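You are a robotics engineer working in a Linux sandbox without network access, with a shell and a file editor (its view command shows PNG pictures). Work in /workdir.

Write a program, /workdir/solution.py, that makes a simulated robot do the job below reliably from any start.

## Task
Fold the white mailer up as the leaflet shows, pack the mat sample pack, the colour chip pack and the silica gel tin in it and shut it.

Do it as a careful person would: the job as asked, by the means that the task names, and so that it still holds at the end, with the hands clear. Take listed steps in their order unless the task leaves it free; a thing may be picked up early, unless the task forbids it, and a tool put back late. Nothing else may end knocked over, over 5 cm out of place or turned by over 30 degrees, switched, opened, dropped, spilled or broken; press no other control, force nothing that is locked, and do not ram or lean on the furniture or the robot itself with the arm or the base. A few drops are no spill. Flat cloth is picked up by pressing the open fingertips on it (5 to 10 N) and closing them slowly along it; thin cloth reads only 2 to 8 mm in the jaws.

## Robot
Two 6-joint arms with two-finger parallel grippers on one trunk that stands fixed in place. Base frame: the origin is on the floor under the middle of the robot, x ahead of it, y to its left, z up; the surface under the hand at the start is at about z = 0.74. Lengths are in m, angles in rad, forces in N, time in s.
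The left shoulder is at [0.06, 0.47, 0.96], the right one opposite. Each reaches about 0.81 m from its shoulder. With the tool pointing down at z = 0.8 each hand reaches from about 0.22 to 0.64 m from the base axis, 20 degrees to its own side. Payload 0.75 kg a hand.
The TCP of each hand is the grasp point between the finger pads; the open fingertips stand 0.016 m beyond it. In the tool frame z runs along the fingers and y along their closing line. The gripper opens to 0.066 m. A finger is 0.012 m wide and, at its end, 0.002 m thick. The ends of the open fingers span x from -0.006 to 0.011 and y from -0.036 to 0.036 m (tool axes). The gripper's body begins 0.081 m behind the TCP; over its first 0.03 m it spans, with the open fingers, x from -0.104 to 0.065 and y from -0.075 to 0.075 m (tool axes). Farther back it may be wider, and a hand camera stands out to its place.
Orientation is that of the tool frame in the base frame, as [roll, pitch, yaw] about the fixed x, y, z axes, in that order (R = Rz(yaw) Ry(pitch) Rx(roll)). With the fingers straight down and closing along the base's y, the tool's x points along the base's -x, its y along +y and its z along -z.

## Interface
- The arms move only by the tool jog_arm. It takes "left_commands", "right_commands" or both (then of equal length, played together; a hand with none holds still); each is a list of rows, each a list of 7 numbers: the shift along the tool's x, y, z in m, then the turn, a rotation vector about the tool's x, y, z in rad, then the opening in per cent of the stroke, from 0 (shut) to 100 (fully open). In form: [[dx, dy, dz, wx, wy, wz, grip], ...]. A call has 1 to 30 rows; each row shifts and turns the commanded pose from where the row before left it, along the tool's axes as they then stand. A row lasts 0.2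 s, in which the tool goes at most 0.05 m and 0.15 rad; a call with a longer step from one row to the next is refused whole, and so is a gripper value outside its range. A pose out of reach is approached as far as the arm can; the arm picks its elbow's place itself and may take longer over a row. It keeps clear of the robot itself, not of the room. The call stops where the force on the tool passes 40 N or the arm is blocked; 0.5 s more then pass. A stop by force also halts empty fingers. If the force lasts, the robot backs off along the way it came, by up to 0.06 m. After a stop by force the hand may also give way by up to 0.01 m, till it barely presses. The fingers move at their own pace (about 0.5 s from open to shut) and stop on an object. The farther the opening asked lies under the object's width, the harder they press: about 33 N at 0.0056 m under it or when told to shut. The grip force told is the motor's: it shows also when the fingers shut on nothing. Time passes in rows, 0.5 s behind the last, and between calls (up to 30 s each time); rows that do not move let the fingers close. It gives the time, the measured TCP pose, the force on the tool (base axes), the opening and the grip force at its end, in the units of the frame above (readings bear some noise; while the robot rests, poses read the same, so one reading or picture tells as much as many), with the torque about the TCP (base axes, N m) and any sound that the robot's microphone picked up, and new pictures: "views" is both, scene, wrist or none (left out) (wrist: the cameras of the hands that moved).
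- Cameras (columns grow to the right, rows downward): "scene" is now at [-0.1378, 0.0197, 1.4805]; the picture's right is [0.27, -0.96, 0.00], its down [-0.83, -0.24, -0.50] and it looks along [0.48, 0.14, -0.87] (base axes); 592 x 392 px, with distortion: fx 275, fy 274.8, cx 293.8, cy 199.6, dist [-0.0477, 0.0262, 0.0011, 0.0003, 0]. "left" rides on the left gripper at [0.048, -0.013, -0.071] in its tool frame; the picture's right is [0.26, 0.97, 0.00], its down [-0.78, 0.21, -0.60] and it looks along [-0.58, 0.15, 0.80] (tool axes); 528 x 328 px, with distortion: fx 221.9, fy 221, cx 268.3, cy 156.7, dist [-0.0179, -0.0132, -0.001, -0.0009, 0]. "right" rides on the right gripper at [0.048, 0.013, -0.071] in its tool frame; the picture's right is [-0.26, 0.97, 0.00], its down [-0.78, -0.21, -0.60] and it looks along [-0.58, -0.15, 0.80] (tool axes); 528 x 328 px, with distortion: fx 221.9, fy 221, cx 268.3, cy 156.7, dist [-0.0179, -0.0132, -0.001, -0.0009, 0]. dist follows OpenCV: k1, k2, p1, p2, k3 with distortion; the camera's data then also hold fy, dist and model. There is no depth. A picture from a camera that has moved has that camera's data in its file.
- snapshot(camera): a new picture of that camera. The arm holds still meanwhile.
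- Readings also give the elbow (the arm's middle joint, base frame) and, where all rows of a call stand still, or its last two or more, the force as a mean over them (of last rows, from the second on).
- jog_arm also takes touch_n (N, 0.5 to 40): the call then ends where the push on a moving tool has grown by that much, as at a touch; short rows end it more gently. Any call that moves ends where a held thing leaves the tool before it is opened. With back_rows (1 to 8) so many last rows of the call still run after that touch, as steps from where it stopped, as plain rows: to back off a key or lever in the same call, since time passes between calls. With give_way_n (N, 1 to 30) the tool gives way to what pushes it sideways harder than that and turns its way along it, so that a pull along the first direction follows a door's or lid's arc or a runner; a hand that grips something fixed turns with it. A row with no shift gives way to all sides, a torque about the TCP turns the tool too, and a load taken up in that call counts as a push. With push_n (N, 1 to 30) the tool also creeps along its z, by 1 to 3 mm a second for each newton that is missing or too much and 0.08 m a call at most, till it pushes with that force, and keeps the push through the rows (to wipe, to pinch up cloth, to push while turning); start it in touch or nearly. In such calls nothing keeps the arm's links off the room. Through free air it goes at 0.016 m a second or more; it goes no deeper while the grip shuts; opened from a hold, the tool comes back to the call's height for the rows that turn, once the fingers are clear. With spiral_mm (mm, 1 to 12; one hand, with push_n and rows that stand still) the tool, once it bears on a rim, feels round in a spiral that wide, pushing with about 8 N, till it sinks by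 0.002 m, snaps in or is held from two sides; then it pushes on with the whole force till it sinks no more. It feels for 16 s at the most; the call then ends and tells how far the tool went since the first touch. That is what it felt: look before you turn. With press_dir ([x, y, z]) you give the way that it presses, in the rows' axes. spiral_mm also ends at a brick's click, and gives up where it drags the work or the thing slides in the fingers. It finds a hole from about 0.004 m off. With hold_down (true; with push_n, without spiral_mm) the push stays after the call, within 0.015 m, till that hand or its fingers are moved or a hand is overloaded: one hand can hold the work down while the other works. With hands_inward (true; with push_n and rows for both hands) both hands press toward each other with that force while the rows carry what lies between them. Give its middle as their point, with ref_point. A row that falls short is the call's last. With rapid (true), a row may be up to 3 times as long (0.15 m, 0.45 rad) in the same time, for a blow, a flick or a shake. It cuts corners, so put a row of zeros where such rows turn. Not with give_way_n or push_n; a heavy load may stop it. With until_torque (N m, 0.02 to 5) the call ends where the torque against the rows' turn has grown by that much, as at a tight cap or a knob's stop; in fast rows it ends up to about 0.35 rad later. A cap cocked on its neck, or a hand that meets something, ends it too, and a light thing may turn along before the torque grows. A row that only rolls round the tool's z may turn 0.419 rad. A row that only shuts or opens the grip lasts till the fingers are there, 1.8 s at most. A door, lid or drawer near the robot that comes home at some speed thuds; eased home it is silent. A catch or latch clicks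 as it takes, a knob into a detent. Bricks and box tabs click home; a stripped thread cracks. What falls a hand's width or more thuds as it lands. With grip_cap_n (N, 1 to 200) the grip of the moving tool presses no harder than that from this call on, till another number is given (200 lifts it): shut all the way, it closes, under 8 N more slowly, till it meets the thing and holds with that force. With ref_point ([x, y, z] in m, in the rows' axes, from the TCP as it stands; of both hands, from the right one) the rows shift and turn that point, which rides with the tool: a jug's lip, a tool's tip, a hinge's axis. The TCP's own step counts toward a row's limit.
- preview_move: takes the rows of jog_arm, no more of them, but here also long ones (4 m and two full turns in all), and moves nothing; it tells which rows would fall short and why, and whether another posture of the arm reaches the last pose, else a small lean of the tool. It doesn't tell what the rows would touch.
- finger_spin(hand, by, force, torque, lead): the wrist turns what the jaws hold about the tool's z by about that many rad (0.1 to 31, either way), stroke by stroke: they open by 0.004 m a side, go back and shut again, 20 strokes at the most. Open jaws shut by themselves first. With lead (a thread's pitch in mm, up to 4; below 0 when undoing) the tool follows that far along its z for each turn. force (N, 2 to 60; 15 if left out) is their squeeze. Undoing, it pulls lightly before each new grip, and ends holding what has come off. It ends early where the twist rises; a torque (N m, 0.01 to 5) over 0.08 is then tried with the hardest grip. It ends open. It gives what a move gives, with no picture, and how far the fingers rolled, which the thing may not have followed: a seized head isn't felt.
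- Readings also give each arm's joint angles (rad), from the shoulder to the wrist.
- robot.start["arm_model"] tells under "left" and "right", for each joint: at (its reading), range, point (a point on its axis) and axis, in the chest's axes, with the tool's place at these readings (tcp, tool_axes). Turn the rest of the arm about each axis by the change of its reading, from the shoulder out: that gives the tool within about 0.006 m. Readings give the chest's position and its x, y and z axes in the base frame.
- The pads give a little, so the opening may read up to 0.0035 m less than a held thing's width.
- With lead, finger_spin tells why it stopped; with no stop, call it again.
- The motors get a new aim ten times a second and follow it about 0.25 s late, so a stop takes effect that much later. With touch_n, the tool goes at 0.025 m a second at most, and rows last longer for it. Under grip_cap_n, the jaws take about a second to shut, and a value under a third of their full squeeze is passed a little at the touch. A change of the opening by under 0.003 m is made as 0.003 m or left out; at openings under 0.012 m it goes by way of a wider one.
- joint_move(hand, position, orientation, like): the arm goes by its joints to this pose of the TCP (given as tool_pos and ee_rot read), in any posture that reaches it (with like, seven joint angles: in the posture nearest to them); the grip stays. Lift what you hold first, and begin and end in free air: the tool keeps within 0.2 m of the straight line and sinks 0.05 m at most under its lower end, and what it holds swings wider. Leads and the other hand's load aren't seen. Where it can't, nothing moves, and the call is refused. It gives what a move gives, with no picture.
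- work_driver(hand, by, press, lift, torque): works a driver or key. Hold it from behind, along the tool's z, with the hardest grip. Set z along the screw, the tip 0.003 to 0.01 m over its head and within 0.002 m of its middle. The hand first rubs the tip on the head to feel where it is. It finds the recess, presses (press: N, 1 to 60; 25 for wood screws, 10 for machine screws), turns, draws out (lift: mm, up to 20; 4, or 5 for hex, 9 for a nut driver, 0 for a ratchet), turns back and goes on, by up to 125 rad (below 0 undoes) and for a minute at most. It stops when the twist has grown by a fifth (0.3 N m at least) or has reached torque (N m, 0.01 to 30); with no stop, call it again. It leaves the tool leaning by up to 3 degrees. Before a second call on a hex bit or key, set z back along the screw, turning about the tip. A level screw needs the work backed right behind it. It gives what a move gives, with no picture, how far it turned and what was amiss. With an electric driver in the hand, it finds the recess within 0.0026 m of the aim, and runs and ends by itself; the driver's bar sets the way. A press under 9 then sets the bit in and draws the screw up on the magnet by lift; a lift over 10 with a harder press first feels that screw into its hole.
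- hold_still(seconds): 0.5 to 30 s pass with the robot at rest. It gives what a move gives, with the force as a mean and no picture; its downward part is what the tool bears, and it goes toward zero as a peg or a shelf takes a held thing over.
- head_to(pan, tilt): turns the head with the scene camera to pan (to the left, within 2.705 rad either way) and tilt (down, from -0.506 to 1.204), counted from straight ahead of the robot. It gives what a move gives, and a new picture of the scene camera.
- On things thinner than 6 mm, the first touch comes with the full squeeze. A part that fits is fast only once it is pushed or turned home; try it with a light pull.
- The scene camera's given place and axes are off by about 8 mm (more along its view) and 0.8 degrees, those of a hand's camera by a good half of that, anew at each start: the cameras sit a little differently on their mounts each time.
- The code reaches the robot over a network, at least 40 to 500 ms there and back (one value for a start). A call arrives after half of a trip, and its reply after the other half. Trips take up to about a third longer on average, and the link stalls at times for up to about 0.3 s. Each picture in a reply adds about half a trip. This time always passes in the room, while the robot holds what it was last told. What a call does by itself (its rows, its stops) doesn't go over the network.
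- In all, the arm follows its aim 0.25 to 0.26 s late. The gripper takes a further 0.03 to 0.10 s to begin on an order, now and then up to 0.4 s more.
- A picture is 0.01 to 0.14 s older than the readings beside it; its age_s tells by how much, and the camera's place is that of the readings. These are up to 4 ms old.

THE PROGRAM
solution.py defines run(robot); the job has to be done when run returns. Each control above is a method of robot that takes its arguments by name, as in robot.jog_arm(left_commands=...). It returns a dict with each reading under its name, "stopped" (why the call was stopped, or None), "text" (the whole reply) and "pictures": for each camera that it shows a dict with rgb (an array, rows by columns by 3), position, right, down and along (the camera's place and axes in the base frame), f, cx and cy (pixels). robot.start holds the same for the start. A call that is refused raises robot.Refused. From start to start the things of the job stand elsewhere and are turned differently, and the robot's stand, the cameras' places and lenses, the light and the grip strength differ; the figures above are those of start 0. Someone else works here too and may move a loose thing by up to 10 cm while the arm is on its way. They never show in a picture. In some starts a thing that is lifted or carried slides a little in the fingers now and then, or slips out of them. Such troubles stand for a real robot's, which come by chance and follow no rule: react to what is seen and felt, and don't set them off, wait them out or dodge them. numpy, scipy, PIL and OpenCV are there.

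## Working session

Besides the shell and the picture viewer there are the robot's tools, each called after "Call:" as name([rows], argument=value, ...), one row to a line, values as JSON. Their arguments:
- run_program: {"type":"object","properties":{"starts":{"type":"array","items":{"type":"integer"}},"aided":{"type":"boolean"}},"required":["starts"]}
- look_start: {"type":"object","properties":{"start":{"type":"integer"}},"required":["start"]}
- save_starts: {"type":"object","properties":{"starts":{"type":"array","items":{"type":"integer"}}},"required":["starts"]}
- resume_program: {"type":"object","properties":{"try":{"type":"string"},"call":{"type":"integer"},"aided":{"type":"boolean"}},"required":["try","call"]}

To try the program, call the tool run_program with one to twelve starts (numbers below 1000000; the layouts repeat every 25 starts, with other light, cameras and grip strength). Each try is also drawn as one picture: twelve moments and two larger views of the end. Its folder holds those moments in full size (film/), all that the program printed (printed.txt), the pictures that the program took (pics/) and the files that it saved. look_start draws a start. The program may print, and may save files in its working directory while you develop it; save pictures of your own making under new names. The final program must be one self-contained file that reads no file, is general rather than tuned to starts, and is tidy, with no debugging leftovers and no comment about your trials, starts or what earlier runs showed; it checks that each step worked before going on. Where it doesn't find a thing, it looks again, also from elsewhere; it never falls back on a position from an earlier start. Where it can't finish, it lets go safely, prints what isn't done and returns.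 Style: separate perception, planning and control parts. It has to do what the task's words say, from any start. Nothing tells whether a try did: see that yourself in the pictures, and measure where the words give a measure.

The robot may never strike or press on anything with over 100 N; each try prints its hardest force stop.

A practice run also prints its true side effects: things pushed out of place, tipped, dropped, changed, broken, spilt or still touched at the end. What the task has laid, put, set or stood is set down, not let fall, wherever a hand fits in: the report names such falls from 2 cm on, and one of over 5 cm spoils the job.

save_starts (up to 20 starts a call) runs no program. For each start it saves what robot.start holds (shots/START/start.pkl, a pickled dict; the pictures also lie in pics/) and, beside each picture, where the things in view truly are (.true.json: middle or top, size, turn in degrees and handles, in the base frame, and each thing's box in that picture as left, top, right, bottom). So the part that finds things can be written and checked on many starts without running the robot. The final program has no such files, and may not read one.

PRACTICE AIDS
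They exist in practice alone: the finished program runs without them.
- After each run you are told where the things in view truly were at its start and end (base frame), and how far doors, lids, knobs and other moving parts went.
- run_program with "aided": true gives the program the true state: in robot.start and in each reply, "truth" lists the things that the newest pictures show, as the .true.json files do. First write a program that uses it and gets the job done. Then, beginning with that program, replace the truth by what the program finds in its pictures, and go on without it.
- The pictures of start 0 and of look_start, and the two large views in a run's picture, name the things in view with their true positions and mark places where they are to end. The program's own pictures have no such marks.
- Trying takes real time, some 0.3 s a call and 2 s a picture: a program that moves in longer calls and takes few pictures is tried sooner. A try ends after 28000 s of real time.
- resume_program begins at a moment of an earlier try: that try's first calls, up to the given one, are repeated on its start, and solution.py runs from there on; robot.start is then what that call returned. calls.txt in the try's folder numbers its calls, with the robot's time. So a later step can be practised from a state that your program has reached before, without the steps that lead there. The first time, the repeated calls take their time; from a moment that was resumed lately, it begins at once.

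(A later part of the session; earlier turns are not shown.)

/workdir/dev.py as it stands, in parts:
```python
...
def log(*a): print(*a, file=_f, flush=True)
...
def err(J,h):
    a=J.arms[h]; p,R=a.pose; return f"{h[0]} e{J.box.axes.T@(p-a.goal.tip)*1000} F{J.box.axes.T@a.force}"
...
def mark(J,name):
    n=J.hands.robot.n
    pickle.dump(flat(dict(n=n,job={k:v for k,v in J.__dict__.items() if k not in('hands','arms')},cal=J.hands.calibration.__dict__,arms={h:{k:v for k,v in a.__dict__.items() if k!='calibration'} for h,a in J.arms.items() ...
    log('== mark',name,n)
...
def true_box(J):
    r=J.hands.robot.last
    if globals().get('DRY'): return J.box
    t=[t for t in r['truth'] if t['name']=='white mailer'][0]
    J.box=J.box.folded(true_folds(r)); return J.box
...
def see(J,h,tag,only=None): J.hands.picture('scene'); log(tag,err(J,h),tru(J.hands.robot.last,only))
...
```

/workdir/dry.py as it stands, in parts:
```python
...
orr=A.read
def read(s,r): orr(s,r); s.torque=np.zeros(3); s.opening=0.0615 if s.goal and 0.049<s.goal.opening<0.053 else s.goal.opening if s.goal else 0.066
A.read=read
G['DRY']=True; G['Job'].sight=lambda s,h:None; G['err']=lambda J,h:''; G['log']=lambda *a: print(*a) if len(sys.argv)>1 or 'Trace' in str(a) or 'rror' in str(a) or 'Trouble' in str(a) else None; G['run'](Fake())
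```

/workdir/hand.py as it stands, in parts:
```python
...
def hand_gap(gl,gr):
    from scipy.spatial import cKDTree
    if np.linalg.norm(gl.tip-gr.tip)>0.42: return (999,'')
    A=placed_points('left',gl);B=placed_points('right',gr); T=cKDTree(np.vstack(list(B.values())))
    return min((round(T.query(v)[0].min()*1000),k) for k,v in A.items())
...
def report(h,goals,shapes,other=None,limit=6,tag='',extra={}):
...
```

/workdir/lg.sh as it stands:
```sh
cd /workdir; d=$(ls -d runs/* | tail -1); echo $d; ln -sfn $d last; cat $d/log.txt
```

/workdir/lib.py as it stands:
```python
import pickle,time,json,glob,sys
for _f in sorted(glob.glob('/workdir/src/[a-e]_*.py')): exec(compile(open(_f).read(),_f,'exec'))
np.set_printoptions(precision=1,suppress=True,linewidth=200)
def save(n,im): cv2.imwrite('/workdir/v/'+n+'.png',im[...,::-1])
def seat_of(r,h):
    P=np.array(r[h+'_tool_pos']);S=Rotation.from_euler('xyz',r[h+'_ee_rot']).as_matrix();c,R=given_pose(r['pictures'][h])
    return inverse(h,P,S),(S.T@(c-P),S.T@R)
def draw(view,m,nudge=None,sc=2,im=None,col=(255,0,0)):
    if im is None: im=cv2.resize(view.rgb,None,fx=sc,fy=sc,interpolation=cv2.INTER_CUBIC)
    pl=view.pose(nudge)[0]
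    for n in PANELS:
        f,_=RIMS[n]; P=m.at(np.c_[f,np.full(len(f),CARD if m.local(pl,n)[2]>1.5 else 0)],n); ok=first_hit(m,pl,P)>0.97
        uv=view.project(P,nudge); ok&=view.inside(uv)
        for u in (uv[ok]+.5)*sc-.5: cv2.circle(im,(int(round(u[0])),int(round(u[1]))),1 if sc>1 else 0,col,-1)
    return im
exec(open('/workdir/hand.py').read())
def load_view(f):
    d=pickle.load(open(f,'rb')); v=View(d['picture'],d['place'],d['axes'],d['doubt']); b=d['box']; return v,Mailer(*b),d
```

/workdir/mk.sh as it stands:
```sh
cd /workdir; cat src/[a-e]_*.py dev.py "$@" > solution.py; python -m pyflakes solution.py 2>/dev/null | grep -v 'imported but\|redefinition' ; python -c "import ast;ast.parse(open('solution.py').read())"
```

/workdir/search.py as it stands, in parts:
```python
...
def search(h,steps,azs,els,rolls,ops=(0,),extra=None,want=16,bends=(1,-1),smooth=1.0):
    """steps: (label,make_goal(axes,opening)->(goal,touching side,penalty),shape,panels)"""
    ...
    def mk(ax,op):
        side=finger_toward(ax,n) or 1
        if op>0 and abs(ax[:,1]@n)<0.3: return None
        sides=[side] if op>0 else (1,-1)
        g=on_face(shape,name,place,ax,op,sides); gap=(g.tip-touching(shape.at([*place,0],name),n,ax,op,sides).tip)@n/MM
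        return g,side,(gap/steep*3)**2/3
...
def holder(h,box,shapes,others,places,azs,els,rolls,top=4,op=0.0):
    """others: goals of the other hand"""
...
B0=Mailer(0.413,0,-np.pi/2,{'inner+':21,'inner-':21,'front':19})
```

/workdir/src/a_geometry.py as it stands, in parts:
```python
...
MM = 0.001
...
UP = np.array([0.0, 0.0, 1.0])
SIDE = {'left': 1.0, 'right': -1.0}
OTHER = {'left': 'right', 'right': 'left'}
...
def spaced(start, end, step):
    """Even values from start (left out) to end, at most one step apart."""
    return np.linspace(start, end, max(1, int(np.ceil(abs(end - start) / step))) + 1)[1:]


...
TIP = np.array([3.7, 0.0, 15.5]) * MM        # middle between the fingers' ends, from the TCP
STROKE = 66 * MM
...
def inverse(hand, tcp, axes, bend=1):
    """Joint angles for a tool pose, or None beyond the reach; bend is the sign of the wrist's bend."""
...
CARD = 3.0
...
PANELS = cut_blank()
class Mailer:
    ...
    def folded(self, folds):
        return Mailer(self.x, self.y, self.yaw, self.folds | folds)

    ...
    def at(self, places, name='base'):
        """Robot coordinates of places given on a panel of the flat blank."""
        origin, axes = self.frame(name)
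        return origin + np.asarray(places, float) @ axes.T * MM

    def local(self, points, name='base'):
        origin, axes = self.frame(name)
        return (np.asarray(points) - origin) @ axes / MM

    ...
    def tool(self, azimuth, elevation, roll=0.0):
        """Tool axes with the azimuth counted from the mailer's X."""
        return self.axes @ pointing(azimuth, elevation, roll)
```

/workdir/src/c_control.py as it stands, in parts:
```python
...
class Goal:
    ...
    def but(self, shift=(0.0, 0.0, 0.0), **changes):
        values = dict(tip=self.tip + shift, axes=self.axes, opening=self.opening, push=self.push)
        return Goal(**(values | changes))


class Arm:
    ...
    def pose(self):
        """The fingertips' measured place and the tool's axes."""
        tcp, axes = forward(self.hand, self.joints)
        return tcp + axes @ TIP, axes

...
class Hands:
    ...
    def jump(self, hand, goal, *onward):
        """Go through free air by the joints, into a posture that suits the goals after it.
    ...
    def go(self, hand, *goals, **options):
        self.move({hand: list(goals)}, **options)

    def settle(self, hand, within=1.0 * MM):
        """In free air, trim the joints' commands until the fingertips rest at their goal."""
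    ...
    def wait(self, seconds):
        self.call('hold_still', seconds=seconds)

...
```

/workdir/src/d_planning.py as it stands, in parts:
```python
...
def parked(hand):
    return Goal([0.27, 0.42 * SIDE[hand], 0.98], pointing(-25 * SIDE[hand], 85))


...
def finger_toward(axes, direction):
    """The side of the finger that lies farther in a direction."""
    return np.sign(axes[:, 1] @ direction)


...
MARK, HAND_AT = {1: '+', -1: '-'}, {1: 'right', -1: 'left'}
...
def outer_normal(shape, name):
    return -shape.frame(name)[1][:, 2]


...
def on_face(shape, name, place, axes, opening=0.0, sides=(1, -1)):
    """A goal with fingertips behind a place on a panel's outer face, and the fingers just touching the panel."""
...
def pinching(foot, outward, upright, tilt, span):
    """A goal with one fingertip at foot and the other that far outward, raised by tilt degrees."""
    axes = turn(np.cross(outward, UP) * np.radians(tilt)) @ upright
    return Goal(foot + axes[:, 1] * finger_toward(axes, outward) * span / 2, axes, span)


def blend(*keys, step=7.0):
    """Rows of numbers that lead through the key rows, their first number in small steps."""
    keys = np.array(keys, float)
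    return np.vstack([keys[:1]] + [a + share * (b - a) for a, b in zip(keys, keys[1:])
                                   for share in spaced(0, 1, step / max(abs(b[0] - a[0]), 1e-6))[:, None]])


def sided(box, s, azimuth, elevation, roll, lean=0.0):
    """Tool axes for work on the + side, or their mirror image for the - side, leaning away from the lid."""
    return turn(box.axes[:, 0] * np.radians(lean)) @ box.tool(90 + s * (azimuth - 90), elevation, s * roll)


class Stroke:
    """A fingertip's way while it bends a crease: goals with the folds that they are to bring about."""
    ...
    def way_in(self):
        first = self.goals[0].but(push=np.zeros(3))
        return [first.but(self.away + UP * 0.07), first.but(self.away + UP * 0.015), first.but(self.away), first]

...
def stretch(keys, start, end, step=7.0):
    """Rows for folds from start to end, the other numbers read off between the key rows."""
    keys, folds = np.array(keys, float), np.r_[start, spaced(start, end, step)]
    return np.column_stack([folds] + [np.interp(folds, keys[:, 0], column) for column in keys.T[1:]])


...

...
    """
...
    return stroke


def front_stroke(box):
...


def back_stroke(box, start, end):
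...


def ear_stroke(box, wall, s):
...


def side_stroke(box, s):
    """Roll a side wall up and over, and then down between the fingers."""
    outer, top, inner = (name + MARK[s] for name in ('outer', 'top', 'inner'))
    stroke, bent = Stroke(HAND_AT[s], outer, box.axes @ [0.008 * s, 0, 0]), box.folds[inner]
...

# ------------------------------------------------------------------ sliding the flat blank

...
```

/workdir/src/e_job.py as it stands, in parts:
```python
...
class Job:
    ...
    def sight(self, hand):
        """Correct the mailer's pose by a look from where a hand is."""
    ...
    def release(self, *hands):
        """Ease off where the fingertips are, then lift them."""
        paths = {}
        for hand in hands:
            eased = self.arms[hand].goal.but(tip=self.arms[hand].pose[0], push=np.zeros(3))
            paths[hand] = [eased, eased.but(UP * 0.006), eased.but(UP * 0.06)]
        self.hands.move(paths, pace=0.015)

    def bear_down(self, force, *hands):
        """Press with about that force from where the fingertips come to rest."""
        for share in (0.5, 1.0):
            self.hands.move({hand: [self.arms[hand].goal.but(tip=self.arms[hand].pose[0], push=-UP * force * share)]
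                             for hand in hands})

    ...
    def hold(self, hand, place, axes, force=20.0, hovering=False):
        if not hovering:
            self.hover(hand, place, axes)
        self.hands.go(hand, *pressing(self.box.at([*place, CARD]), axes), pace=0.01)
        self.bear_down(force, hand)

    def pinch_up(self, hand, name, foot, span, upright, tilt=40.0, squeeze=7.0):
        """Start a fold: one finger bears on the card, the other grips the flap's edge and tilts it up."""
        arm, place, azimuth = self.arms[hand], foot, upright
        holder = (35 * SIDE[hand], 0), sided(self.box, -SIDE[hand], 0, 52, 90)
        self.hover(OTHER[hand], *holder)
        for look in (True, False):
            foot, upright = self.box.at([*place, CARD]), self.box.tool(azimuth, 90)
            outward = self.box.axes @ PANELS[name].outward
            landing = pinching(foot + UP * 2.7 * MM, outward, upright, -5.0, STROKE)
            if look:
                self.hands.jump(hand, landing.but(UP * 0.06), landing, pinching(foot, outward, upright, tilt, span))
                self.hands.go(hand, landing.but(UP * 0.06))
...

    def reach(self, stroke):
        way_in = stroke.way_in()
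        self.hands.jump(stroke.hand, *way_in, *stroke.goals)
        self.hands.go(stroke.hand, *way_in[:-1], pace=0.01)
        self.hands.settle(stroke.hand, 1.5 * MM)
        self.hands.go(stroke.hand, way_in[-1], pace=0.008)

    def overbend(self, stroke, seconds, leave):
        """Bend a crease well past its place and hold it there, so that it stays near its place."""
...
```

```bash
cd /workdir && python - <<'E'
p='src/d_planning.py'; s=open(p).read()
a=s.index("def front_stroke(box):"); b=s.index("# ------------------------------------------------------------------ sliding the flat blank")
s=s[:a]+'''def flap_stroke(box, s, crease, name, keys, start, end, away):
    """Bend a crease by the outer face of a panel, with the finger that lies on that side.

    Each key row gives a fold, the place on the panel, the tool's azimuth, elevation and roll, and the opening.
    """
    stroke = Stroke(HAND_AT[s], crease, box.axes @ np.multiply(away, [s, 1, 1]) * MM)
    for fold, x, y, azimuth, elevation, roll, opening in stretch(keys, start, end):
        shape, axes = box.folded({crease: fold}), sided(box, s, azimuth, elevation, roll)
        side = finger_toward(axes, outer_normal(shape, name))
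        stroke.add(shape, name, on_face(shape, name, (s * x, y), axes, opening * MM, [side] if opening else (1, -1)))
    return stroke


def front_stroke(box):
    keys = ((14, 40, -104, 90, 66, -90, 66), (30, 40, -102, 90, 66, -90, 66), (60, 40, -100, 90, 66, -90, 30),
            (95, 40, -100, 90, 66, -90, 0))
    return flap_stroke(box, 1, 'front', 'front', keys, box.folds['front'], 149, (0, -9, 0))


def back_stroke(box, start, end):
    """Raise the back wall by the lid's wing, far from its crease."""
    keys = ((12, 122, 174, 175, 30, 60, 66), (30, 115, 180, 175, 27, 50, 66), (55, 100, 192, 178, 20, 25, 50),
            (90, 92, 195, 185, 16, 0, 50), (149, 92, 195, 195, 18, -35, 44))
    return flap_stroke(box, 1, 'back', 'wing+', keys, start, end, (45, 0, 0))


def ear_stroke(box, wall, s):
    name = wall + ' ear' + MARK[s]
    keys = {'front': ((0, 130, -76, 168, 46, 0, 0), (140, 130, -76, 166, 45, 0, 0)),
            'back': ((0, 130, 76, 180, 44, -120, 0), (60, 130, 76, 168, 45, -100, 0), (140, 130, 76, 166, 39, -100, 0))}
    return flap_stroke(box, s, name, name, keys[wall], box.folds[name] - 10, 142, (30, 5 * np.sign(keys[wall][0][2]), 0))


def side_stroke(box, s):
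    """Roll a side wall up and over, and then down between the fingers."""
    outer, top, inner = (name + MARK[s] for name in ('outer', 'top', 'inner'))
    stroke, bent = Stroke(HAND_AT[s], outer, box.axes @ [0.008 * s, 0, 0]), box.folds[inner]
    for _, *folds, depth, elevation, lean, opening in blend(
            (0, 0, 0, bent, 10, 67, 0, 60), (35, 25, 2, bent + 10, 14, 68, 5, 60), (100, 90, 5, bent + 10, 20, 70, 14, 40),
            (150, 90, 52, bent + 16, 20, 76, 14, 16), (180, 90, 76, bent + 18, 16, 89, 12, 0)):
        shape, axes = box.folded(dict(zip((outer, top, inner), folds))), sided(box, s, 180, elevation, -90, lean)
        goal = on_face(shape, inner, ((224.7 - depth) * s, 0), axes, opening * MM,
                       [finger_toward(axes, s * box.axes[:, 0])])
        stroke.add(shape, inner, goal, outer if folds[0] < 90 else top)
    axes = sided(box, s, 180, 90, -90, 12)
    for _, *folds, share in blend((0, 90, 76, bent + 18, 0.1), (8, 90, 82, bent + 20, 1.0), (22, 90, 90, bent + 26, 1.0),
                                  (55, 90, 90, 82, 1.0)):
        shape = box.folded(dict(zip((outer, top, inner), folds)))
        sides, place = [finger_toward(axes, -s * box.axes[:, 0])], (209 * s, 0)
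        gap = 103 - s * box.local(shape.at([*place, 0], inner))[0]
        stroke.add(shape, inner, on_face(shape, inner, place, axes, share * gap * MM, sides), inner)
    return stroke


'''+s[b:]
open(p,'w').write(s)
E
cat > t.py <<'E'
exec(open('/workdir/lib.py').read()); exec(open('/workdir/search.py').read())
shapes=[]
oa=Stroke.add
def add(s,shape,*a,**k): oa(s,shape,*a,**k); shapes.append(shape)
Stroke.add=add
def chk(tag,mk,places,azs=range(-30,61,15),els=(38,45,52,60,70,80),rolls=(-135,-90,-45,0,45,90,135),h='left'):
    shapes.clear(); S=mk(); report(S.hand,S.goals,shapes,tag=tag,limit=12)
    holder(h,shapes[0],shapes[::2]+shapes[-1:],S.way_in()+S.goals[::2]+S.goals[-1:],places,azs,els,rolls,top=3)
G=lambda xs,ys:[(x,y) for x in xs for y in ys]
chk('back1',lambda:back_stroke(B0,12,95),G((-20,-50,-75),(-25,0,20)))
chk('front',lambda:front_stroke(B0.folded({'back':55})),G((-30,-55,-80),(20,32,44)))
chk('back2',lambda:back_stroke(B0.folded({'front':85}),50,149),G((-115,-130,-145),(-40,-25,-10)))
B1=B0.folded({'front':85,'back':83})
chk('fear',lambda:ear_stroke(B1,'front',1),G((-20,-50,-75),(-20,0)))
chk('bear',lambda:ear_stroke(B1.folded({'front ear+':80}),'back',1),G((-20,-50,-75),(-20,0)))
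chk('side',lambda:side_stroke(B1.folded({'front ear+':85,'back ear+':85}),1),G((-20,-50,-75),(-20,0)))
B2=B1.folded({'front ear-':90,'back ear-':90,'outer-':90,'top-':90,'inner-':90})
chk('side2',lambda:side_stroke(B2.folded({'front ear+':85,'back ear+':85}),1),G((-10,-20,-30,-45),(-20,0)),els=(45,52,58,64,70,80))
E
time python t.py
```

```text
back1 bend 1 room 0.16 n 13 fing/wing+:-1.6@0
  hold (26.4, 28, 32, (-20, -25), (30, 70, 90))
  hold (26.4, 28, 32, (-50, -25), (30, 70, 90))
  hold (26.4, 28, 32, (-75, -25), (30, 70, 90))
front bend 1 room 0.40 n 20 tip/front:-2.6@11 rail/deck:6.9@0
  hold (np.float64(12.6), 12, 17, (-80, 32), (0, 52, 90))
  hold (np.float64(11.7), 11, 11, (-80, 20), (-30, 52, 45))
  hold (np.float64(10.5), 11, 9, (-55, 32), (15, 70, -135))
back2 bend -1 room 0.35 n 16 fing/wing+:-0.1@0
  hold (np.float64(14.2), 13, 24, (-145, -25), (15, 52, -45))
  hold (np.float64(13.3), 15, 12, (-145, -10), (15, 45, 0))
  hold (np.float64(12.8), 12, 12, (-145, -40), (-15, 45, 0))
fear bend -1 room 0.43 n 23 fing/front ear+:-0.8@2 fing/front:2.0@22
  hold (np.float64(14.8), 13, 36, (-20, 0), (30, 80, 90))
  hold (np.float64(14.7), 13, 56, (-50, 0), (30, 80, 90))
  hold (np.float64(14.5), 13, 63, (-75, 0), (30, 80, 90))
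bear bend 1 room 0.36 n 23 fing/back ear+:-2.5@0 rail/wing+:1.9@0 fing/front ear+:4.2@21 rail/inner+:10.0@14 cam/wing+:11.6@22
  hold (np.float64(14.8), 13, 34, (-20, 0), (30, 80, 90))
  hold (np.float64(14.7), 13, 63, (-50, 0), (30, 80, 90))
  hold (np.float64(14.5), 13, 63, (-75, 0), (30, 80, 90))
side bend 1 room -1.00 n 39 tip/inner+:-5.0@30 fing/top+:-2.5@30 fing/inner+:-2.5@30 tip/top+:-2.0@30 fing/outer+:4.0@30 fing/front ear+:4.1@35 fing/back ear+:5.2@37
  hold (np.float64(13.5), 12, 17, (-75, 0), (15, 60, 90))
  hold (np.float64(8.9), 8, 12, (-50, -20), (-15, 52, 45))
  hold (np.float64(8.7), 8, 24, (-75, -20), (-15, 52, 45))
side2 bend 1 room -1.00 n 39 tip/inner+:-5.0@30 fing/top+:-2.5@30 fing/inner+:-2.5@30 tip/top+:-2.0@30 fing/outer+:4.0@30 fing/front ear+:4.1@35 fing/back ear+:5.2@37
  hold (np.float64(-7.2), 2, -9, (-45, -20), (45, 80, -135))
  hold (np.float64(-7.8), 10, -9, (-30, 0), (45, 70, -135))
  hold (np.float64(-9.3), 1, -11, (-45, 0), (60, 80, -135))
real	0m19.342s
user	0m30.315s
sys	0m0.389s
```

```bash
cd /workdir && cat > t.py <<'E'
exec(open('/workdir/lib.py').read()); exec(open('/workdir/search.py').read())
B1=B0.folded({'front':85,'back':83,'front ear+':85,'back ear+':85})
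S=side_stroke(B1,1)
np.set_printoptions(precision=2)
for g in S.way_in()+S.goals[::3]+S.goals[-1:]:
    print(B1.local(g.tip).round(),round(g.opening*1000),inverse('right',g.tip-g.axes@TIP,g.axes,1),inverse('right',g.tip-g.axes@TIP,g.axes,-1))
L=side_stroke(B1,-1).goals[-1].but(opening=0.008)
print([hand_gap(L,g) for g in S.goals[::2]])
E
time python t.py
```

```text
[195.  -0.  90.] 60 [ 0.5   0.37  1.88  0.52  0.76 -3.  ] [ 0.5   0.37  1.88 -2.62 -0.76  0.14]
[195.  -0.  35.] 60 [ 0.5   0.5   1.9   0.62  0.63 -3.13] [ 0.5   0.5   1.9  -2.52 -0.63  0.01]
[195.  -0.  20.] 60 [0.5  0.54 1.9  0.65 0.6  3.12] [ 0.5   0.54  1.9  -2.49 -0.6  -0.02]
[187.  -0.  20.] 60 [ 0.52  0.55  1.89  0.64  0.6  -3.14] [ 0.52  0.55  1.89 -2.5  -0.6   0.  ]
[187.  -0.  20.] 60 [ 0.52  0.55  1.89  0.64  0.6  -3.14] [ 0.52  0.55  1.89 -2.5  -0.6   0.  ]
[174.  -1.  57.] 60 [ 0.56  0.45  1.89  0.54  0.61 -3.  ] [ 0.56  0.45  1.89 -2.6  -0.61  0.14]
[149.  -1.  87.] 58 [ 0.63  0.4   1.84  0.43  0.63 -2.84] [ 0.63  0.4   1.84 -2.72 -0.63  0.3 ]
[122.  -1. 106.] 52 [ 0.71  0.39  1.78  0.32  0.64 -2.69] [ 0.71  0.39  1.78 -2.83 -0.64  0.45]
[ 90.  -2. 114.] 46 [ 0.78  0.43  1.7   0.21  0.64 -2.54] [ 0.78  0.43  1.7  -2.94 -0.64  0.6 ]
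[ 57.  -2. 109.] 40 [ 0.85  0.49  1.61  0.1   0.62 -2.4 ] [ 0.85  0.49  1.61 -3.05 -0.62  0.74]
[49. -1. 98.] 31 [ 0.87  0.54  1.56  0.03  0.65 -2.33] [ 0.87  0.54  1.56 -3.11 -0.65  0.81]
[45. -1. 83.] 22 [ 0.89  0.59  1.52 -0.02  0.67 -2.27] [ 0.89  0.59  1.52  3.12 -0.67  0.87]
[46. -0. 68.] 13 [ 0.91  0.64  1.46 -0.09  0.74 -2.2 ] [ 0.91  0.64  1.46  3.05 -0.74  0.94]
[49. -0. 54.] 3 [ 0.93  0.73  1.34 -0.17  0.91 -2.12] [ 0.93  0.73  1.34  2.97 -0.91  1.02]
[68. -0. 46.] 27 [ 0.92  0.73  1.36 -0.21  0.94 -2.11] [ 0.92  0.73  1.36  2.93 -0.94  1.04]
[82. -0. 34.] 42 [ 0.91  0.72  1.43 -0.21  0.87 -2.11] [ 0.91  0.72  1.43  2.93 -0.87  1.03]
[88. -0. 24.] 29 [ 0.9   0.72  1.46 -0.22  0.84 -2.11] [ 0.9   0.72  1.46  2.92 -0.84  1.03]
[93. -0. 21.] 19 [ 0.89  0.72  1.48 -0.22  0.82 -2.11] [ 0.89  0.72  1.48  2.92 -0.82  1.03]
[(170, 'rail'), (163, 'rail'), (153, 'rail'), (138, 'rail'), (122, 'rail'), (104, 'rail'), (84, 'rail'), (64, 'rail'), (52, 'rail'), (48, 'rail'), (45, 'rail'), (44, 'rail'), (31, 'rail'), (17, 'rail'), (4, 'rail'), (10, 'rail'), (22, 'rail'), (25, 'rail'), (30, 'rail'), (35, 'rail')]
real	0m1.092s
user	0m1.189s
sys	0m0.108s
```

```bash
cd /workdir && python - <<'E'
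p='src/d_planning.py'; s=open(p).read()
a=s.index("def side_stroke(box, s):"); b=s.index("# ------------------------------------------------------------------ sliding the flat blank")
s=s[:a]+'''def side_stroke(box, s):
    """Roll a side wall up and over with the outer finger, then draw it down and in with the inner one."""
    outer, top, inner = (name + MARK[s] for name in ('outer', 'top', 'inner'))
    stroke, bent = Stroke(HAND_AT[s], outer, box.axes @ [0.009 * s, 0, 0]), box.folds[inner]
    for _, *folds, depth, elevation, roll, lean, opening in blend(
            (0, 0, 0, bent, 10, 67, -70, 2, 60), (35, 25, 2, bent + 10, 14, 66, -72, 6, 60),
            (100, 90, 5, 32, 20, 58, -85, 10, 50), (125, 90, 28, 34, 18, 52, -90, 10, 30),
            (140, 90, 36, 35, 18, 54, -90, 10, 0), (160, 90, 42, 36, 18, 88, -90, 12, 0)):
        shape, axes = box.folded(dict(zip((outer, top, inner), folds))), sided(box, s, 180, elevation, roll, lean)
        goal = on_face(shape, inner, ((224.7 - depth) * s, 0), axes, opening * MM,
                       [finger_toward(axes, s * box.axes[:, 0])])
        stroke.add(shape, inner, goal, outer if folds[0] < 90 else top)
    axes = sided(box, s, 180, 90, -90, 12)
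    for _, *folds, backing in blend((0, 90, 43, 36, 62), (21, 90, 50, 37, 111), (49, 90, 80, 41, 104),
                                    (63, 90, 90, 50, 102), (91, 90, 90, 82, 101)):
        shape, place = box.folded(dict(zip((outer, top, inner), folds))), (207 * s, 0)
        opening = np.clip(backing - s * box.local(shape.at([*place, 0], inner))[0], 1, 64) * MM
        stroke.add(shape, inner, on_face(shape, inner, place, axes, opening, [finger_toward(axes, -s * box.axes[:, 0])]),
                   inner)
    return stroke


'''+s[b:]
s=s.replace("(180, 44, -120, 0)","(180, 44, -120, 0)").replace("'back': ((0, 130, 76, 180, 44, -120, 0)","'back': ((0, 132, 74, 182, 41, -125, 0)")
open(p,'w').write(s)
p='src/e_job.py'; s=open(p).read()
s=s.replace("holder = (35 * SIDE[hand], 0), sided(self.box, -SIDE[hand], 0, 52, 90)","holder = (70 * SIDE[hand], 0), sided(self.box, -SIDE[hand], 0, 52, 90)")
open(p,'w').write(s)
E
cat > exp.py <<'E'
RESUME='028_start7/mark_slid.pkl'
def pinches(J):
    H=J.hands
    for hand,name,foot,span,up,sq in (('left','inner-',(-163.5,0),0.0612,90,7.5),('right','inner+',(163.5,0),0.0612,90,7.5),('right','front',(78,-50),0.0627,180,9)):
        for attempt in range(3):
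            ok=J.pinch_up(hand,name,foot,span,up,40,sq); see(J,hand,f'{name} {ok}'); true_box(J)
            if J.box.folds[name]>14: break
        if hand=='left': H.jump('right',parked('right'))
    H.jump('right',parked('right')); mark(J,'pinched')
def prop(J):
    H=J.hands; B=J.box
    J.hold('left',(-45,-100),B.tool(0,62,-90),8); see(J,'left','rocked')
    S=back_stroke(B,14,98); J.reach(S); see(J,'right','under')
    J.release('left'); see(J,'right','propped')
    J.hold('left',(-30,-25),B.tool(30,70,90)); see(J,'right','holding')
    J.overbend(S,10,[(70,5,0),(70,5,60)]); J.release('left'); see(J,'right','back'); true_box(J); J.sight('left'); true_box(J); mark(J,'prop')
def walls(J):
    H=J.hands; B=J.box
    J.hold('left',(-80,30),B.tool(0,52,90))
    S=front_stroke(J.box); J.reach(S); J.overbend(S,20,[(0,-5,60)]); see(J,'right','front'); J.release('left'); true_box(J); J.sight('right'); B=true_box(J); mark(J,'front')
    H.jump('right',parked('right')); J.hold('left',(-145,-25),B.tool(15,52,-45),26)
    S=back_stroke(J.box,J.box.folds['back']-4,149); J.reach(S); J.overbend(S,20,[(70,10,0)]); J.release('left'); see(J,'right','back'); true_box(J); J.sight('left'); true_box(J); mark(J,'back')
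def ears(J,s):
    H=J.hands; B=J.box; h=HAND_AT[s]
    H.jump(h,parked(h)); J.hold(OTHER[h],(-45*s,0),sided(B,s,30,80,90))
    for wall in ('front','back'):
        S=ear_stroke(J.box,wall,s); J.reach(S); J.overbend(S,15,[(50*s,0,30),(60*s,0,80)]); see(J,h,wall+' ear'); true_box(J)
    J.release(OTHER[h]); H.go(OTHER[h],J.arms[OTHER[h]].goal.but(UP*0.04)); mark(J,'ears'+MARK[s])
def roll(J,s):
    H=J.hands; B=J.box; h=HAND_AT[s]
    S=side_stroke(B,s); J.reach(S)
    for i in range(0,len(S.goals),4): H.go(h,*S.goals[i:i+4],pace=0.008); see(J,h,f'roll {i}',('outer','top','inner'))
def exp(J):
    pinches(J); prop(J); walls(J); ears(J,-1); ears(J,1)
    if globals().get('DRY'): J.hold('left',(-75,0),J.box.tool(15,60,90)); roll(J,1)
E
python - <<'E'
p='/workdir/dry.py'; s=open(p).read()
s=s.replace("G['DRY']=True;","G['DRY']=True; G['see']=lambda *a:None;")
open(p,'w').write(s)
E
sh mk.sh exp.py;  python dry.py | grep -v 'pinch_up.*tip/\|bear_down\|release' | cut -c1-220
```

```text
 call 160 pinch_up:1138 n8 room 0.03 
 call 165 hold:1087 n5 room 0.42 l/tip/front:-6@4 l/fing/front:-5@4
 call 169 reach:1147 n9 room 0.21 l/tip/front:-6@0 l/fing/front:-5@8
 call 170 reach:1149 n6 room 0.17 l/tip/front:-6@0 l/fing/front:-5@5 r/fing/wing+:-1@5
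 call 178 overbend:1153 n36 room 0.17 r/fing/wing+:-2@12
 call 180 overbend:1157 n20 room 0.35 r/fing/wing+:0@10
 call 188 reach:1147 n9 room 0.46 r/rail/deck:5@8
 call 189 reach:1149 n2 room 0.45 r/rail/deck:6@0
 call 202 reach:1149 n6 room 0.38 r/fing/wing+:0@5
 call 204 overbend:1153 n43 room 0.38 r/fing/wing+:0@2
 call 216 reach:1149 n4 room 0.52 l/fing/front ear-:0@3
 call 217 overbend:1153 n23 room 0.45 l/fing/front ear-:-1@2
 call 219 overbend:1157 n14 room 0.45 l/fing/front ear-:-1@0
 call 222 reach:1149 n4 room 0.32 l/fing/back ear-:-1@3
 call 224 overbend:1153 n31 room 0.32 l/fing/back ear-:-1@0
 call 237 reach:1149 n4 room 0.49 r/fing/front ear+:0@3
 call 238 overbend:1153 n23 room 0.42 r/fing/front ear+:-1@2
 call 240 overbend:1157 n14 room 0.42 r/fing/front ear+:-1@0
 call 243 reach:1149 n4 room 0.35 r/fing/back ear+:-1@3
 call 245 overbend:1153 n31 room 0.35 r/fing/back ear+:-1@0
 call 251 hover:1082 n6 room 0.36 l/fing/front ear-:-4@5
 call 252 hold:1087 n5 room 0.40 l/fing/front ear-:-8@4 l/fing/back ear-:-3@4
 call 256 reach:1147 n9 room 0.12 l/fing/front ear-:-8@8 l/fing/back ear-:-3@0
 call 257 reach:1149 n2 room 0.14 l/fing/front ear-:-8@1 l/fing/back ear-:-3@0
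 call 258 roll:1256 n7 room 0.15 l/fing/front ear-:-8@6 l/fing/back ear-:-3@0
 call 259 roll:1256 n8 room 0.25 l/fing/front ear-:-8@7 l/fing/back ear-:-3@0
 call 260 roll:1256 n8 room 0.28 l/fing/front ear-:-8@7 l/fing/back ear-:-3@0
 call 261 roll:1256 n8 room 0.21 l/fing/front ear-:-8@7 l/fing/back ear-:-3@0

    for i in range(0,len(S.goals),4): H.go(h,*S.goals[i:i+4],pace=0.008); see(J,h,f'roll {i}',('outer','top','inner'))
                                      ~~~~^^^^^^^^^^^^^^^^^^^^^^^^^^^^^^
  File "solution.py", line 725, in go
    self.move({hand: list(goals)}, **options)
    ~~~~~~~~~^^^^^^^^^^^^^^^^^^^^^^^^^^^^^^^^
  File "/workdir/dry.py", line 30, in move
    trace.clear(); cur={h:x.goal for h,x in s.arms.items()}; om(s,paths,*a,**k)
                                                             ~~^^^^^^^^^^^^^^^^
  File "solution.py", line 711, in move
    postures = [self.arms[hand].aim] + [self.arms[hand].solve(goal) for goal in goals]
                                        ~~~~~~~~~~~~~~~~~~~~~^^^^^^
  File "solution.py", line 617, in solve
    raise Trouble(f'the {self.hand} hand does not reach {np.round(goal.tip, 3)}')
Trouble: the right hand does not reach [ 0.4 -0.   0.8]
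```

```bash
cd /workdir && python - <<'E'
p='src/d_planning.py'; s=open(p).read()
s=s.replace("""(100, 90, 5, 32, 20, 58, -85, 10, 50), (125, 90, 28, 34, 18, 52, -90, 10, 30),
            (140, 90, 36, 35, 18, 54, -90, 10, 0), (160, 90, 42, 36, 18, 88, -90, 12, 0)):""","""(100, 90, 5, 32, 20, 65, -78, 10, 50), (130, 90, 34, 34, 18, 62, -82, 10, 34),
            (144, 90, 41, 35, 18, 63, -84, 10, 0), (165, 90, 43, 36, 18, 88, -90, 12, 0)):""")
s=s.replace("blend((0, 90, 43, 36, 62), (21, 90, 50, 37, 111)","blend((0, 90, 44, 36, 62), (21, 90, 48, 37, 111)")
open(p,'w').write(s)
E
sed -i "s/J.hold('left',(-75,0),J.box.tool(15,60,90))/J.hold('left',(-50,-5),J.box.tool(15,68,90))/" exp.py
sh mk.sh exp.py;  python dry.py | grep -v 'pinch_up.*tip/\|bear_down\|release' | cut -c1-220 | tail -14
```

```text
 call 245 overbend:1153 n31 room 0.35 r/fing/back ear+:-1@0
 call 252 hold:1087 n5 room 0.43 l/fing/front ear-:-1@4
 call 256 reach:1147 n9 room 0.12 l/fing/front ear-:-1@8
 call 257 reach:1149 n2 room 0.14 l/fing/front ear-:-1@1
 call 258 roll:1256 n7 room 0.15 l/fing/front ear-:-1@6
 call 259 roll:1256 n8 room 0.25 l/fing/front ear-:-1@7
 call 260 roll:1256 n8 room 0.40 l/fing/front ear-:-1@7
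 call 261 roll:1256 n8 room 0.52 l/fing/front ear-:-1@7
 call 262 roll:1256 n4 room 0.47 l/fing/front ear-:-1@3
 call 263 roll:1256 n8 room 0.36 l/fing/front ear-:-1@7
 call 264 roll:1256 n9 room 0.47 l/fing/front ear-:-1@8
 call 265 roll:1256 n6 room 0.50 l/fing/front ear-:-1@5
 call 266 roll:1256 n4 room 0.45 l/fing/front ear-:-1@3
 call 267 roll:1256 n4 room 0.45 l/fing/front ear-:-1@3
```

Call:
resume_program(try="028_start7", call=73, aided=true)

```text
start 7: the program ran to its end; ended at 461 s after 165 calls; force stops 2, the hardest at 41 N; side effects: sm box back is still touched; sm box right dust is still touched; picture: runs/046_start7/film.png
truly, at the start (base frame, m): white mailer middle [0.354, 0.041, 0.741], turned -92.0 degrees; mat sample pack middle [0.621, -0.254, 0.748], turned 118.0 degrees; white mailer inside top [0.358, 0.041, 0.743], turned -92.0 degrees; colour chip pack middle [0.417, 0.331, 0.748], turned -97.0 degrees; silica gel tin middle [0.554, 0.305, 0.748], turned -56.0 degrees; white mailer left inner wall middle [0.36, 0.237, 0.741], turned to 0.0 degrees (shut 90.0, open 0.0); white mailer right front ear middle [0.269, -0.075, 0.741], turned to -0.0 degrees (shut 90.0, open 0.0); white mailer right outer wall middle [0.351, -0.088, 0.741], turned to -0.0 degrees (shut 90.0, open 0.0); white mailer left wall top middle [0.359, 0.204, 0.741], turned to 0.0 degrees (shut 90.0, open 0.0); white mailer right wall top middle [0.35, -0.122, 0.741], turned to 0.0 degrees (shut 90.0, open 0.0); white mailer right inner wall middle [0.349, -0.155, 0.741], turned to 0.0 degrees (shut 90.0, open 0.0); white mailer front wall middle [0.272, 0.043, 0.741], turned to -0.0 degrees (shut 90.0, open 0.0); white mailer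 left back ear middle [0.439, 0.156, 0.741], turned to 0.0 degrees (shut 90.0, open 0.0); white mailer left outer wall middle [0.358, 0.17, 0.741], turned to -0.0 degrees (shut 90.0, open 0.0); white mailer left lid wing middle [0.522, 0.145, 0.741], turned to 0.0 degrees (shut 90.0, open 0.0); white mailer right back ear middle [0.433, -0.079, 0.741], turned to 0.0 degrees (shut 90.0, open 0.0)
truly, at the end (base frame, m): white mailer middle [0.539, -0.034, 0.742], turned -140.0 degrees; mat sample pack middle [0.643, -0.288, 0.748], turned 109.0 degrees; white mailer inside top [0.541, -0.037, 0.743], turned -140.0 degrees; colour chip pack middle [0.417, 0.331, 0.748], turned -97.0 degrees; silica gel tin middle [0.554, 0.305, 0.748], turned -56.0 degrees; white mailer right back ear middle [0.5, -0.172, 0.743], turned to 1.0 degrees (shut 90.0, open 0.0); white mailer back wall middle [0.592, -0.099, 0.743], turned to 2.4 degrees (shut 90.0, open 0.0); white mailer right lid wing middle [0.559, -0.23, 0.752], turned to -2.5 degrees (shut 90.0, open 0.0); white mailer lid middle [0.643, -0.161, 0.753], turned to 7.2 degrees (shut 90.0, open 0.0); white mailer right outer wall middle [0.439, -0.116, 0.742], turned to 0.1 degrees (shut 90.0, open 0.0); white mailer right wall top middle [0.413, -0.138, 0.742], turned to 0.4 degrees (shut 90.0, open 0.0); white mailer tuck flap middle [0.692, -0.22, 0.766], turned to 0.5 degrees (shut 90.0, open 0.0); white mailer right inner wall middle [0.389, -0.158, 0.753], turned to 21.4 degrees (shut 90.0, open 0.0); white mailer front wall middle [0.487, 0.029, 0.748], turned to 13.1 degrees (shut 90.0, open 0.0); white mailer left back ear middle [0.682, -0.022, 0.743], turned to 1.1 degrees (shut 90.0, open 0.0); white mailer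 right front ear middle [0.396, -0.047, 0.748], turned to 1.1 degrees (shut 90.0, open 0.0)
truly, parts that move: white mailer left inner wall turns from 90 (shut) to 0 (open) degrees: 0 at the start, 0 to 41.4 on the way, 20 at the end; white mailer right front ear turns from 90 (shut) to 0 (open) degrees: -0 at the start, -0 to 1.2 on the way, 1.1 at the end; white mailer right outer wall turns from 90 (shut) to 0 (open) degrees: -0 at the start, -0.2 to 0.9 on the way, 0.1 at the end; white mailer left wall top turns from 90 (shut) to 0 (open) degrees: 0 at the start, -0.7 to 0.8 on the way, -0.2 at the end; white mailer right wall top turns from 90 (shut) to 0 (open) degrees: 0 at the start, 0 to 4.9 on the way, 0.4 at the end; white mailer right inner wall turns from 90 (shut) to 0 (open) degrees: 0 at the start, -0.1 to 43.9 on the way, 21.4 at the end; white mailer front wall turns from 90 (shut) to 0 (open) degrees: -0 at the start, -0 to 40.3 on the way, 13.1 at the end; white mailer left back ear turns from 90 (shut) to 0 (open) degrees: 0 at the start, 0 to 9.1 on the way, 1.1 at the end
```

```bash
cd /workdir && sh lg.sh
```

```text
runs/046_start7
   sight 80/150 d(-0.2,-1.1,-0.8)
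   landed l e[-0.2 -1.   2.2] F[-2.3 -3.1  7.1]
  pinch inner- -1.9 59.0 l e[0.8 0.  0. ] F[-4.7 -2.7 24.1] 56.5 l e[0.7 0.1 0.6] F[-3.6 -0.1 20.2]
inner- True l e[0.  0.1 0.3] F[ 0.9  1.7 -2.7] box [417.   2. 742.] -91 t0 inner-=20
   sight 85/141 d(-0.9,-1.2,-0.8)
   landed r e[-0.5 -0.5  1.1] F[1.1 0.  6.7]
  pinch inner+ -3.4 63.8 r e[ 1.4  0.2 -0.2] F[ 5.5 -3.2 24.2] 60.2 r e[-0.8 -2.4 -4.4] F[ 2.6 -1.  16.4]
inner+ True r e[-0.   0.9  0.4] F[-2.2  3.2 -2.1] box [417.   2. 741.] -91 t0 inner+=22 inner-=20
   sight 133/237 d(-1.1,-3.2,-0.5)
   landed r e[ 1.2 -0.1  0.7] F[ 2.2 -1.2  4.5]
  pinch front -0.9 62.8 r e[ 0.1 -0.1  0.2] F[ 2.1 -4.3 22.8] 51.2 r e[ 0.3  3.3 -0.5] F[-2.6 -0.5 17.2]
front False r e[0.5 0.5 3. ] F[-0.3 -0.1 -2.5] box [415.   0. 741.] -91 t0 inner+=22 inner-=20
   sight 125/238 d(-1.6,-3.8,-0.3)
   landed r e[ 1.1 -2.2  0.5] F[ 4.8 -2.5  6. ]
  pinch front -1.4 61.0 r e[0.2 0.6 0.2] F[ 3.9 -4.3 21. ] 58.0 r e[-2.9  1.4  2.4] F[-0.8 -2.7 19.9]
front True r e[  5.1  -7.2 -33.8] F[-14.   15.6 -11. ] box [416. -10. 762.] -93 t9 backE-=2 front=16 frontE-=1 inner+=22 inner-=20 outer+=1 outer-=4
   ! 181 stopped (right hand): the force on the tool passed its limit at 40 N (the readings are from after the stop); the commanded pose is now the measured one
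== mark pinched 181
rocked l e[-0.2 -0.   0. ] F[-0.4  0.5  3.6] box [412. -19. 760.] -91 t9 backE+=1 front=6 frontE-=7 inner+=22 inner-=20 outer-=8
under r e[-3.6 -4.7 -0.5] F[ 3.  -5.   2.4] box [527. -43. 743.] -141 t2 back=2 backE+=1 backE-=1 front=13 frontE+=1 lid=2 wing+=1 wing-=1
propped r e[-3.7 -4.2 -0.4] F[ 1.9 -4.1  2.7] box [527. -43. 743.] -141 t2 back=2 backE+=1 backE-=1 front=13 frontE+=1 lid=2 wing+=1 wing-=1
holding r e[-3.8 -3.3 -0.6] F[ 1.1 -3.1  1.6] box [527. -43. 743.] -141 t2 back=2 backE+=1 backE-=1 front=13 frontE+=1 lid=2 wing+=1 wing-=1
held back r e[-3.9 -7.7 -0.3] F[-1.3  2.2 -1.3] box [527. -43. 743.] -141 t2 back=2 backE+=1 front=13 frontE+=1 frontE-=1 inner+=21 lid=2 wing+=1
back r e[-1.8 -4.5 -1.4] F[-0.7 -0.1 -3.2] box [527. -43. 743.] -141 t2 back=2 backE+=1 front=13 frontE+=1 frontE-=1 inner+=21 lid=2 wing+=1
   sight 1/153 d(-113.5,46.9,49.5) inner+:17/21
== mark prop 210
held front r e[ 4.4  6.7 -3.4] F[ 0.5 -0.6  0.7] box [527. -43. 743.] -141 t2 back=2 backE+=1 front=13 frontE+=1 frontE-=1 inner+=21 inner-=20
front r e[ 0.9  2.  -2.3] F[-0.1  0.1 -3.1] box [527. -43. 743.] -141 t2 back=2 backE+=1 front=13 frontE+=1 frontE-=1 inner+=21 inner-=20
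   sight 8/234 d(-137.4,48.7,48.1)
== mark front 226
   ! 238 stopped in row 2 (right hand): the force on the tool passed its limit at 41 N (the readings are from after the stop); the commanded pose is now the measured one
 File "solution.py", line 1246, in walls
    S=back_stroke(J.box,J.box.folds['back']-4,149); J.reach(S); J.overbend(S,20,[(70,10,0)]); J.release('left'); see(J,'right','back'); true_box(J); J.sight('left'); true_box(J); mark(J,'back')
                                                    ~~~~~~~^^^
  File "solution.py", line 1149, in reach
    self.hands.go(stroke.hand, way_in[-1], pace=0.008)
    ~~~~~~~~~~~~~^^^^^^^^^^^^^^^^^^^^^^^^^^^^^^^^^^^^^
  File "solution.py", line 725, in go
    self.move({hand: list(goals)}, **options)
    ~~~~~~~~~^^^^^^^^^^^^^^^^^^^^^^^^^^^^^^^^
  File "solution.py", line 722, in move
    raise Trouble(f'a move ended early: {reply["stopped"] or "out of reach"}')
<run_path>.Trouble: a move ended early: stopped in row 2 (right hand): the force on the tool passed its limit at 41 N (the readings are from after the stop); the commanded pose is now the measured one

calls 238 time 146
```

```bash
cd /workdir && python - <<'E'
p='src/e_job.py'; s=open(p).read()
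a=s.index("    def pinch_up(self"); b=s.index("    def reach(self")
s=s[:a]+'''    def pinch_up(self, hand, name, place, azimuth, tilt, squeeze):
        """Start a fold: one finger bears on the card, the other grips the flap's edge and tilts it up.

        The jaws are kept from closing so far that the first finger could wedge itself into the crease.
        """
        arm, panel = self.arms[hand], PANELS[name]
        edge = np.max(panel.outline @ panel.outward[:2])
        span, narrow = (edge - panel.outward[:2] @ place) * MM, (edge - panel.outward @ panel.pivot - 0.9) * MM
        for look in (True, False):
            foot, upright = self.box.at([*place, CARD]), self.box.tool(azimuth, 90)
            outward = self.box.axes @ panel.outward
            landing = pinching(foot + UP * 2.7 * MM, outward, upright, -5.0, STROKE)
            if look:
                self.hands.jump(hand, landing.but(UP * 0.06), landing, pinching(foot, outward, upright, tilt, span))
                self.hands.go(hand, landing.but(UP * 0.06))
                self.sight(hand)
        self.hands.go(hand, landing.but(UP * 0.03), landing.but(UP * 0.005), pace=0.008)
        self.hands.settle(hand)
        self.hands.go(hand, landing.but(-UP * 1.5 * MM), pace=0.004)
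        self.bear_down(31.0, hand)
        pressed = arm.goal
        for slant in np.arange(-4.4, 1.5, 0.5):
            rocked = pressed.but(-UP * np.radians(slant + 5) * STROKE / 2,
                                 axes=pinching(foot, outward, upright, slant, STROKE).axes)
            self.hands.go(hand, rocked)
            if arm.torque @ np.cross(outward, UP) < -0.35:
                break
        foot = foot + arm.pose[0] - pinching(foot, outward, upright, slant, STROKE).tip
        push = pressed.push - 2.5 * outward
        shut = pinching(foot, outward, upright, slant, span).but(opening=narrow, push=push)
        self.hands.go(hand, shut, shut, shut, grip_cap_n=squeeze)
        gripped = arm.opening
        e0 = err(self, hand)
        foot = foot + arm.pose[0] - pinching(foot, outward, upright, slant, gripped).tip
        if narrow + 0.5 * MM < gripped < STROKE - 0.6 * MM:
            try:
                self.hands.go(hand, *[pinching(foot, outward, upright, angle, gripped).but(opening=narrow, push=push)
                                      for angle in spaced(slant, tilt, 3)], pace=0.008)
                self.hands.wait(15)
            except Trouble:
                pass
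        log('  pinch', name, round(slant, 1), round(gripped * 1000, 1), e0, round(arm.opening * 1000, 1), self.hands.robot.last[hand+'_grasp_force'], err(self, hand))
        widening = arm.goal.axes[:, 1] * finger_toward(arm.goal.axes, outward) * (STROKE - arm.opening) / 2
        opened = arm.goal.but(tip=arm.pose[0] + widening, push=-UP * 3, opening=STROKE)
        self.hands.go(hand, opened, grip_cap_n=200)
        clear = opened.but(-0.012 * opened.axes[:, 2], push=np.zeros(3))
        self.hands.go(hand, clear, clear.but(UP * 0.06), pace=0.012)
        self.box = self.box.folded({name: 0.47 * tilt})

'''+s[b:]
open(p,'w').write(s)
p='src/d_planning.py'; s=open(p).read()
s=s.replace("def flap_stroke(box, s, crease, name, keys, start, end, away):","def flap_stroke(box, s, crease, name, keys, start, end, away, squeeze=0.0):")
s=s.replace("""        stroke.add(shape, name, on_face(shape, name, (s * x, y), axes, opening * MM, [side] if opening else (1, -1)))
""","""        goal = on_face(shape, name, (s * x, y), axes, opening * MM, [side] if opening else (1, -1))
        stroke.add(shape, name, goal, crease, squeeze * np.clip((55 - fold) / 20, 0, 1))
""")
s=s.replace("149, (0, -9, 0))","149, (0, -9, 0), 5.0)").replace("keys = ((14, 40, -104, 90, 66, -90, 66),","keys = ((10, 40, -108, 90, 66, -90, 66),")
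s=s.replace("stroke.add(shape, inner, goal, outer if folds[0] < 90 else top)","stroke.add(shape, inner, goal, outer if folds[0] < 90 else top, 3.5 * np.clip(2 - folds[0] / 15, 0, 1))")
s=s.replace("(0, 0, 0, bent, 10, 67, -70, 2, 60)","(0, 0, 0, bent, 0.4 * bent, 67, -70, 2, 60)")
s=s.replace("""        first = self.goals[0].but(push=np.zeros(3))
""","""        first = self.goals[0].but(push=np.zeros(3))
""")
open(p,'w').write(s)
p='exp.py'; s=open(p).read()
a=s.index("    for hand,name,foot"); b=s.index("        if hand=='left'")
s=s[:a]+"""    for hand,name,foot,up,tilt,sq in (('left','inner-',(-163,0),90,34,7.5),('right','inner+',(163,0),90,34,7.5),('right','front',(75,-49.5),180,31,9)):
        for attempt in range(3):
            J.pinch_up(hand,name,foot,up,tilt,sq); see(J,hand,f'{name}'); true_box(J)
            if J.box.folds[name]>10: break
"""+s[b:]
s=s.replace("H.jump('right',parked('right'))\n    H.jump","H.jump('left',parked('left'))\n    H.jump").replace("back_stroke(B,14,98)","back_stroke(B,10,98)")
s=s.replace("see(J,'right','under')","see(J,'right','under'); chk(J)").replace("def pinches(J):","""def chk(J):
    if globals().get('DRY'): return
    t=[t for t in J.hands.robot.last['truth'] if t['name']=='white mailer'][0]; assert np.hypot(t['centre'][0]-J.box.x,t['centre'][1]-J.box.y)<0.02,'moved'
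def pinches(J):""").replace("true_box(J); J.sight","true_box(J); chk(J); J.sight").replace("see(J,h,wall+' ear');","see(J,h,wall+' ear'); chk(J);")
open(p,'w').write(s)
p='dry.py'; s=open(p).read()
s=s.replace("0.049<s.goal.opening<0.053","0.0575<s.goal.opening<0.0595")
open(p,'w').write(s)
E
sh mk.sh exp.py;  python dry.py | grep -v 'pinch_up.*tip/\|bear_down\|release' | cut -c1-220 | head -12
```

```text
 call 147 hold:1088 n5 room 0.42 l/tip/front:-5@4 l/fing/front:-2@4
 call 151 reach:1143 n9 room 0.19 l/tip/front:-5@0 l/fing/front:-2@0
 call 152 reach:1145 n6 room 0.15 l/tip/front:-5@0 l/fing/front:-2@0 r/fing/wing+:-1@5
 call 160 overbend:1149 n37 room 0.15 r/fing/wing+:-2@10
 call 162 overbend:1153 n23 room 0.29 r/fing/wing+:0@10
 call 170 reach:1143 n9 room 0.46 r/rail/deck:2@8
 call 171 reach:1145 n2 room 0.45 r/rail/deck:3@0
 call 184 reach:1145 n6 room 0.38 r/fing/wing+:0@5
 call 186 overbend:1149 n43 room 0.38 r/fing/wing+:0@2
 call 198 reach:1145 n4 room 0.52 l/fing/front ear-:0@3
 call 199 overbend:1149 n23 room 0.45 l/fing/front ear-:-1@2
 call 201 overbend:1153 n14 room 0.45 l/fing/front ear-:-1@0
```

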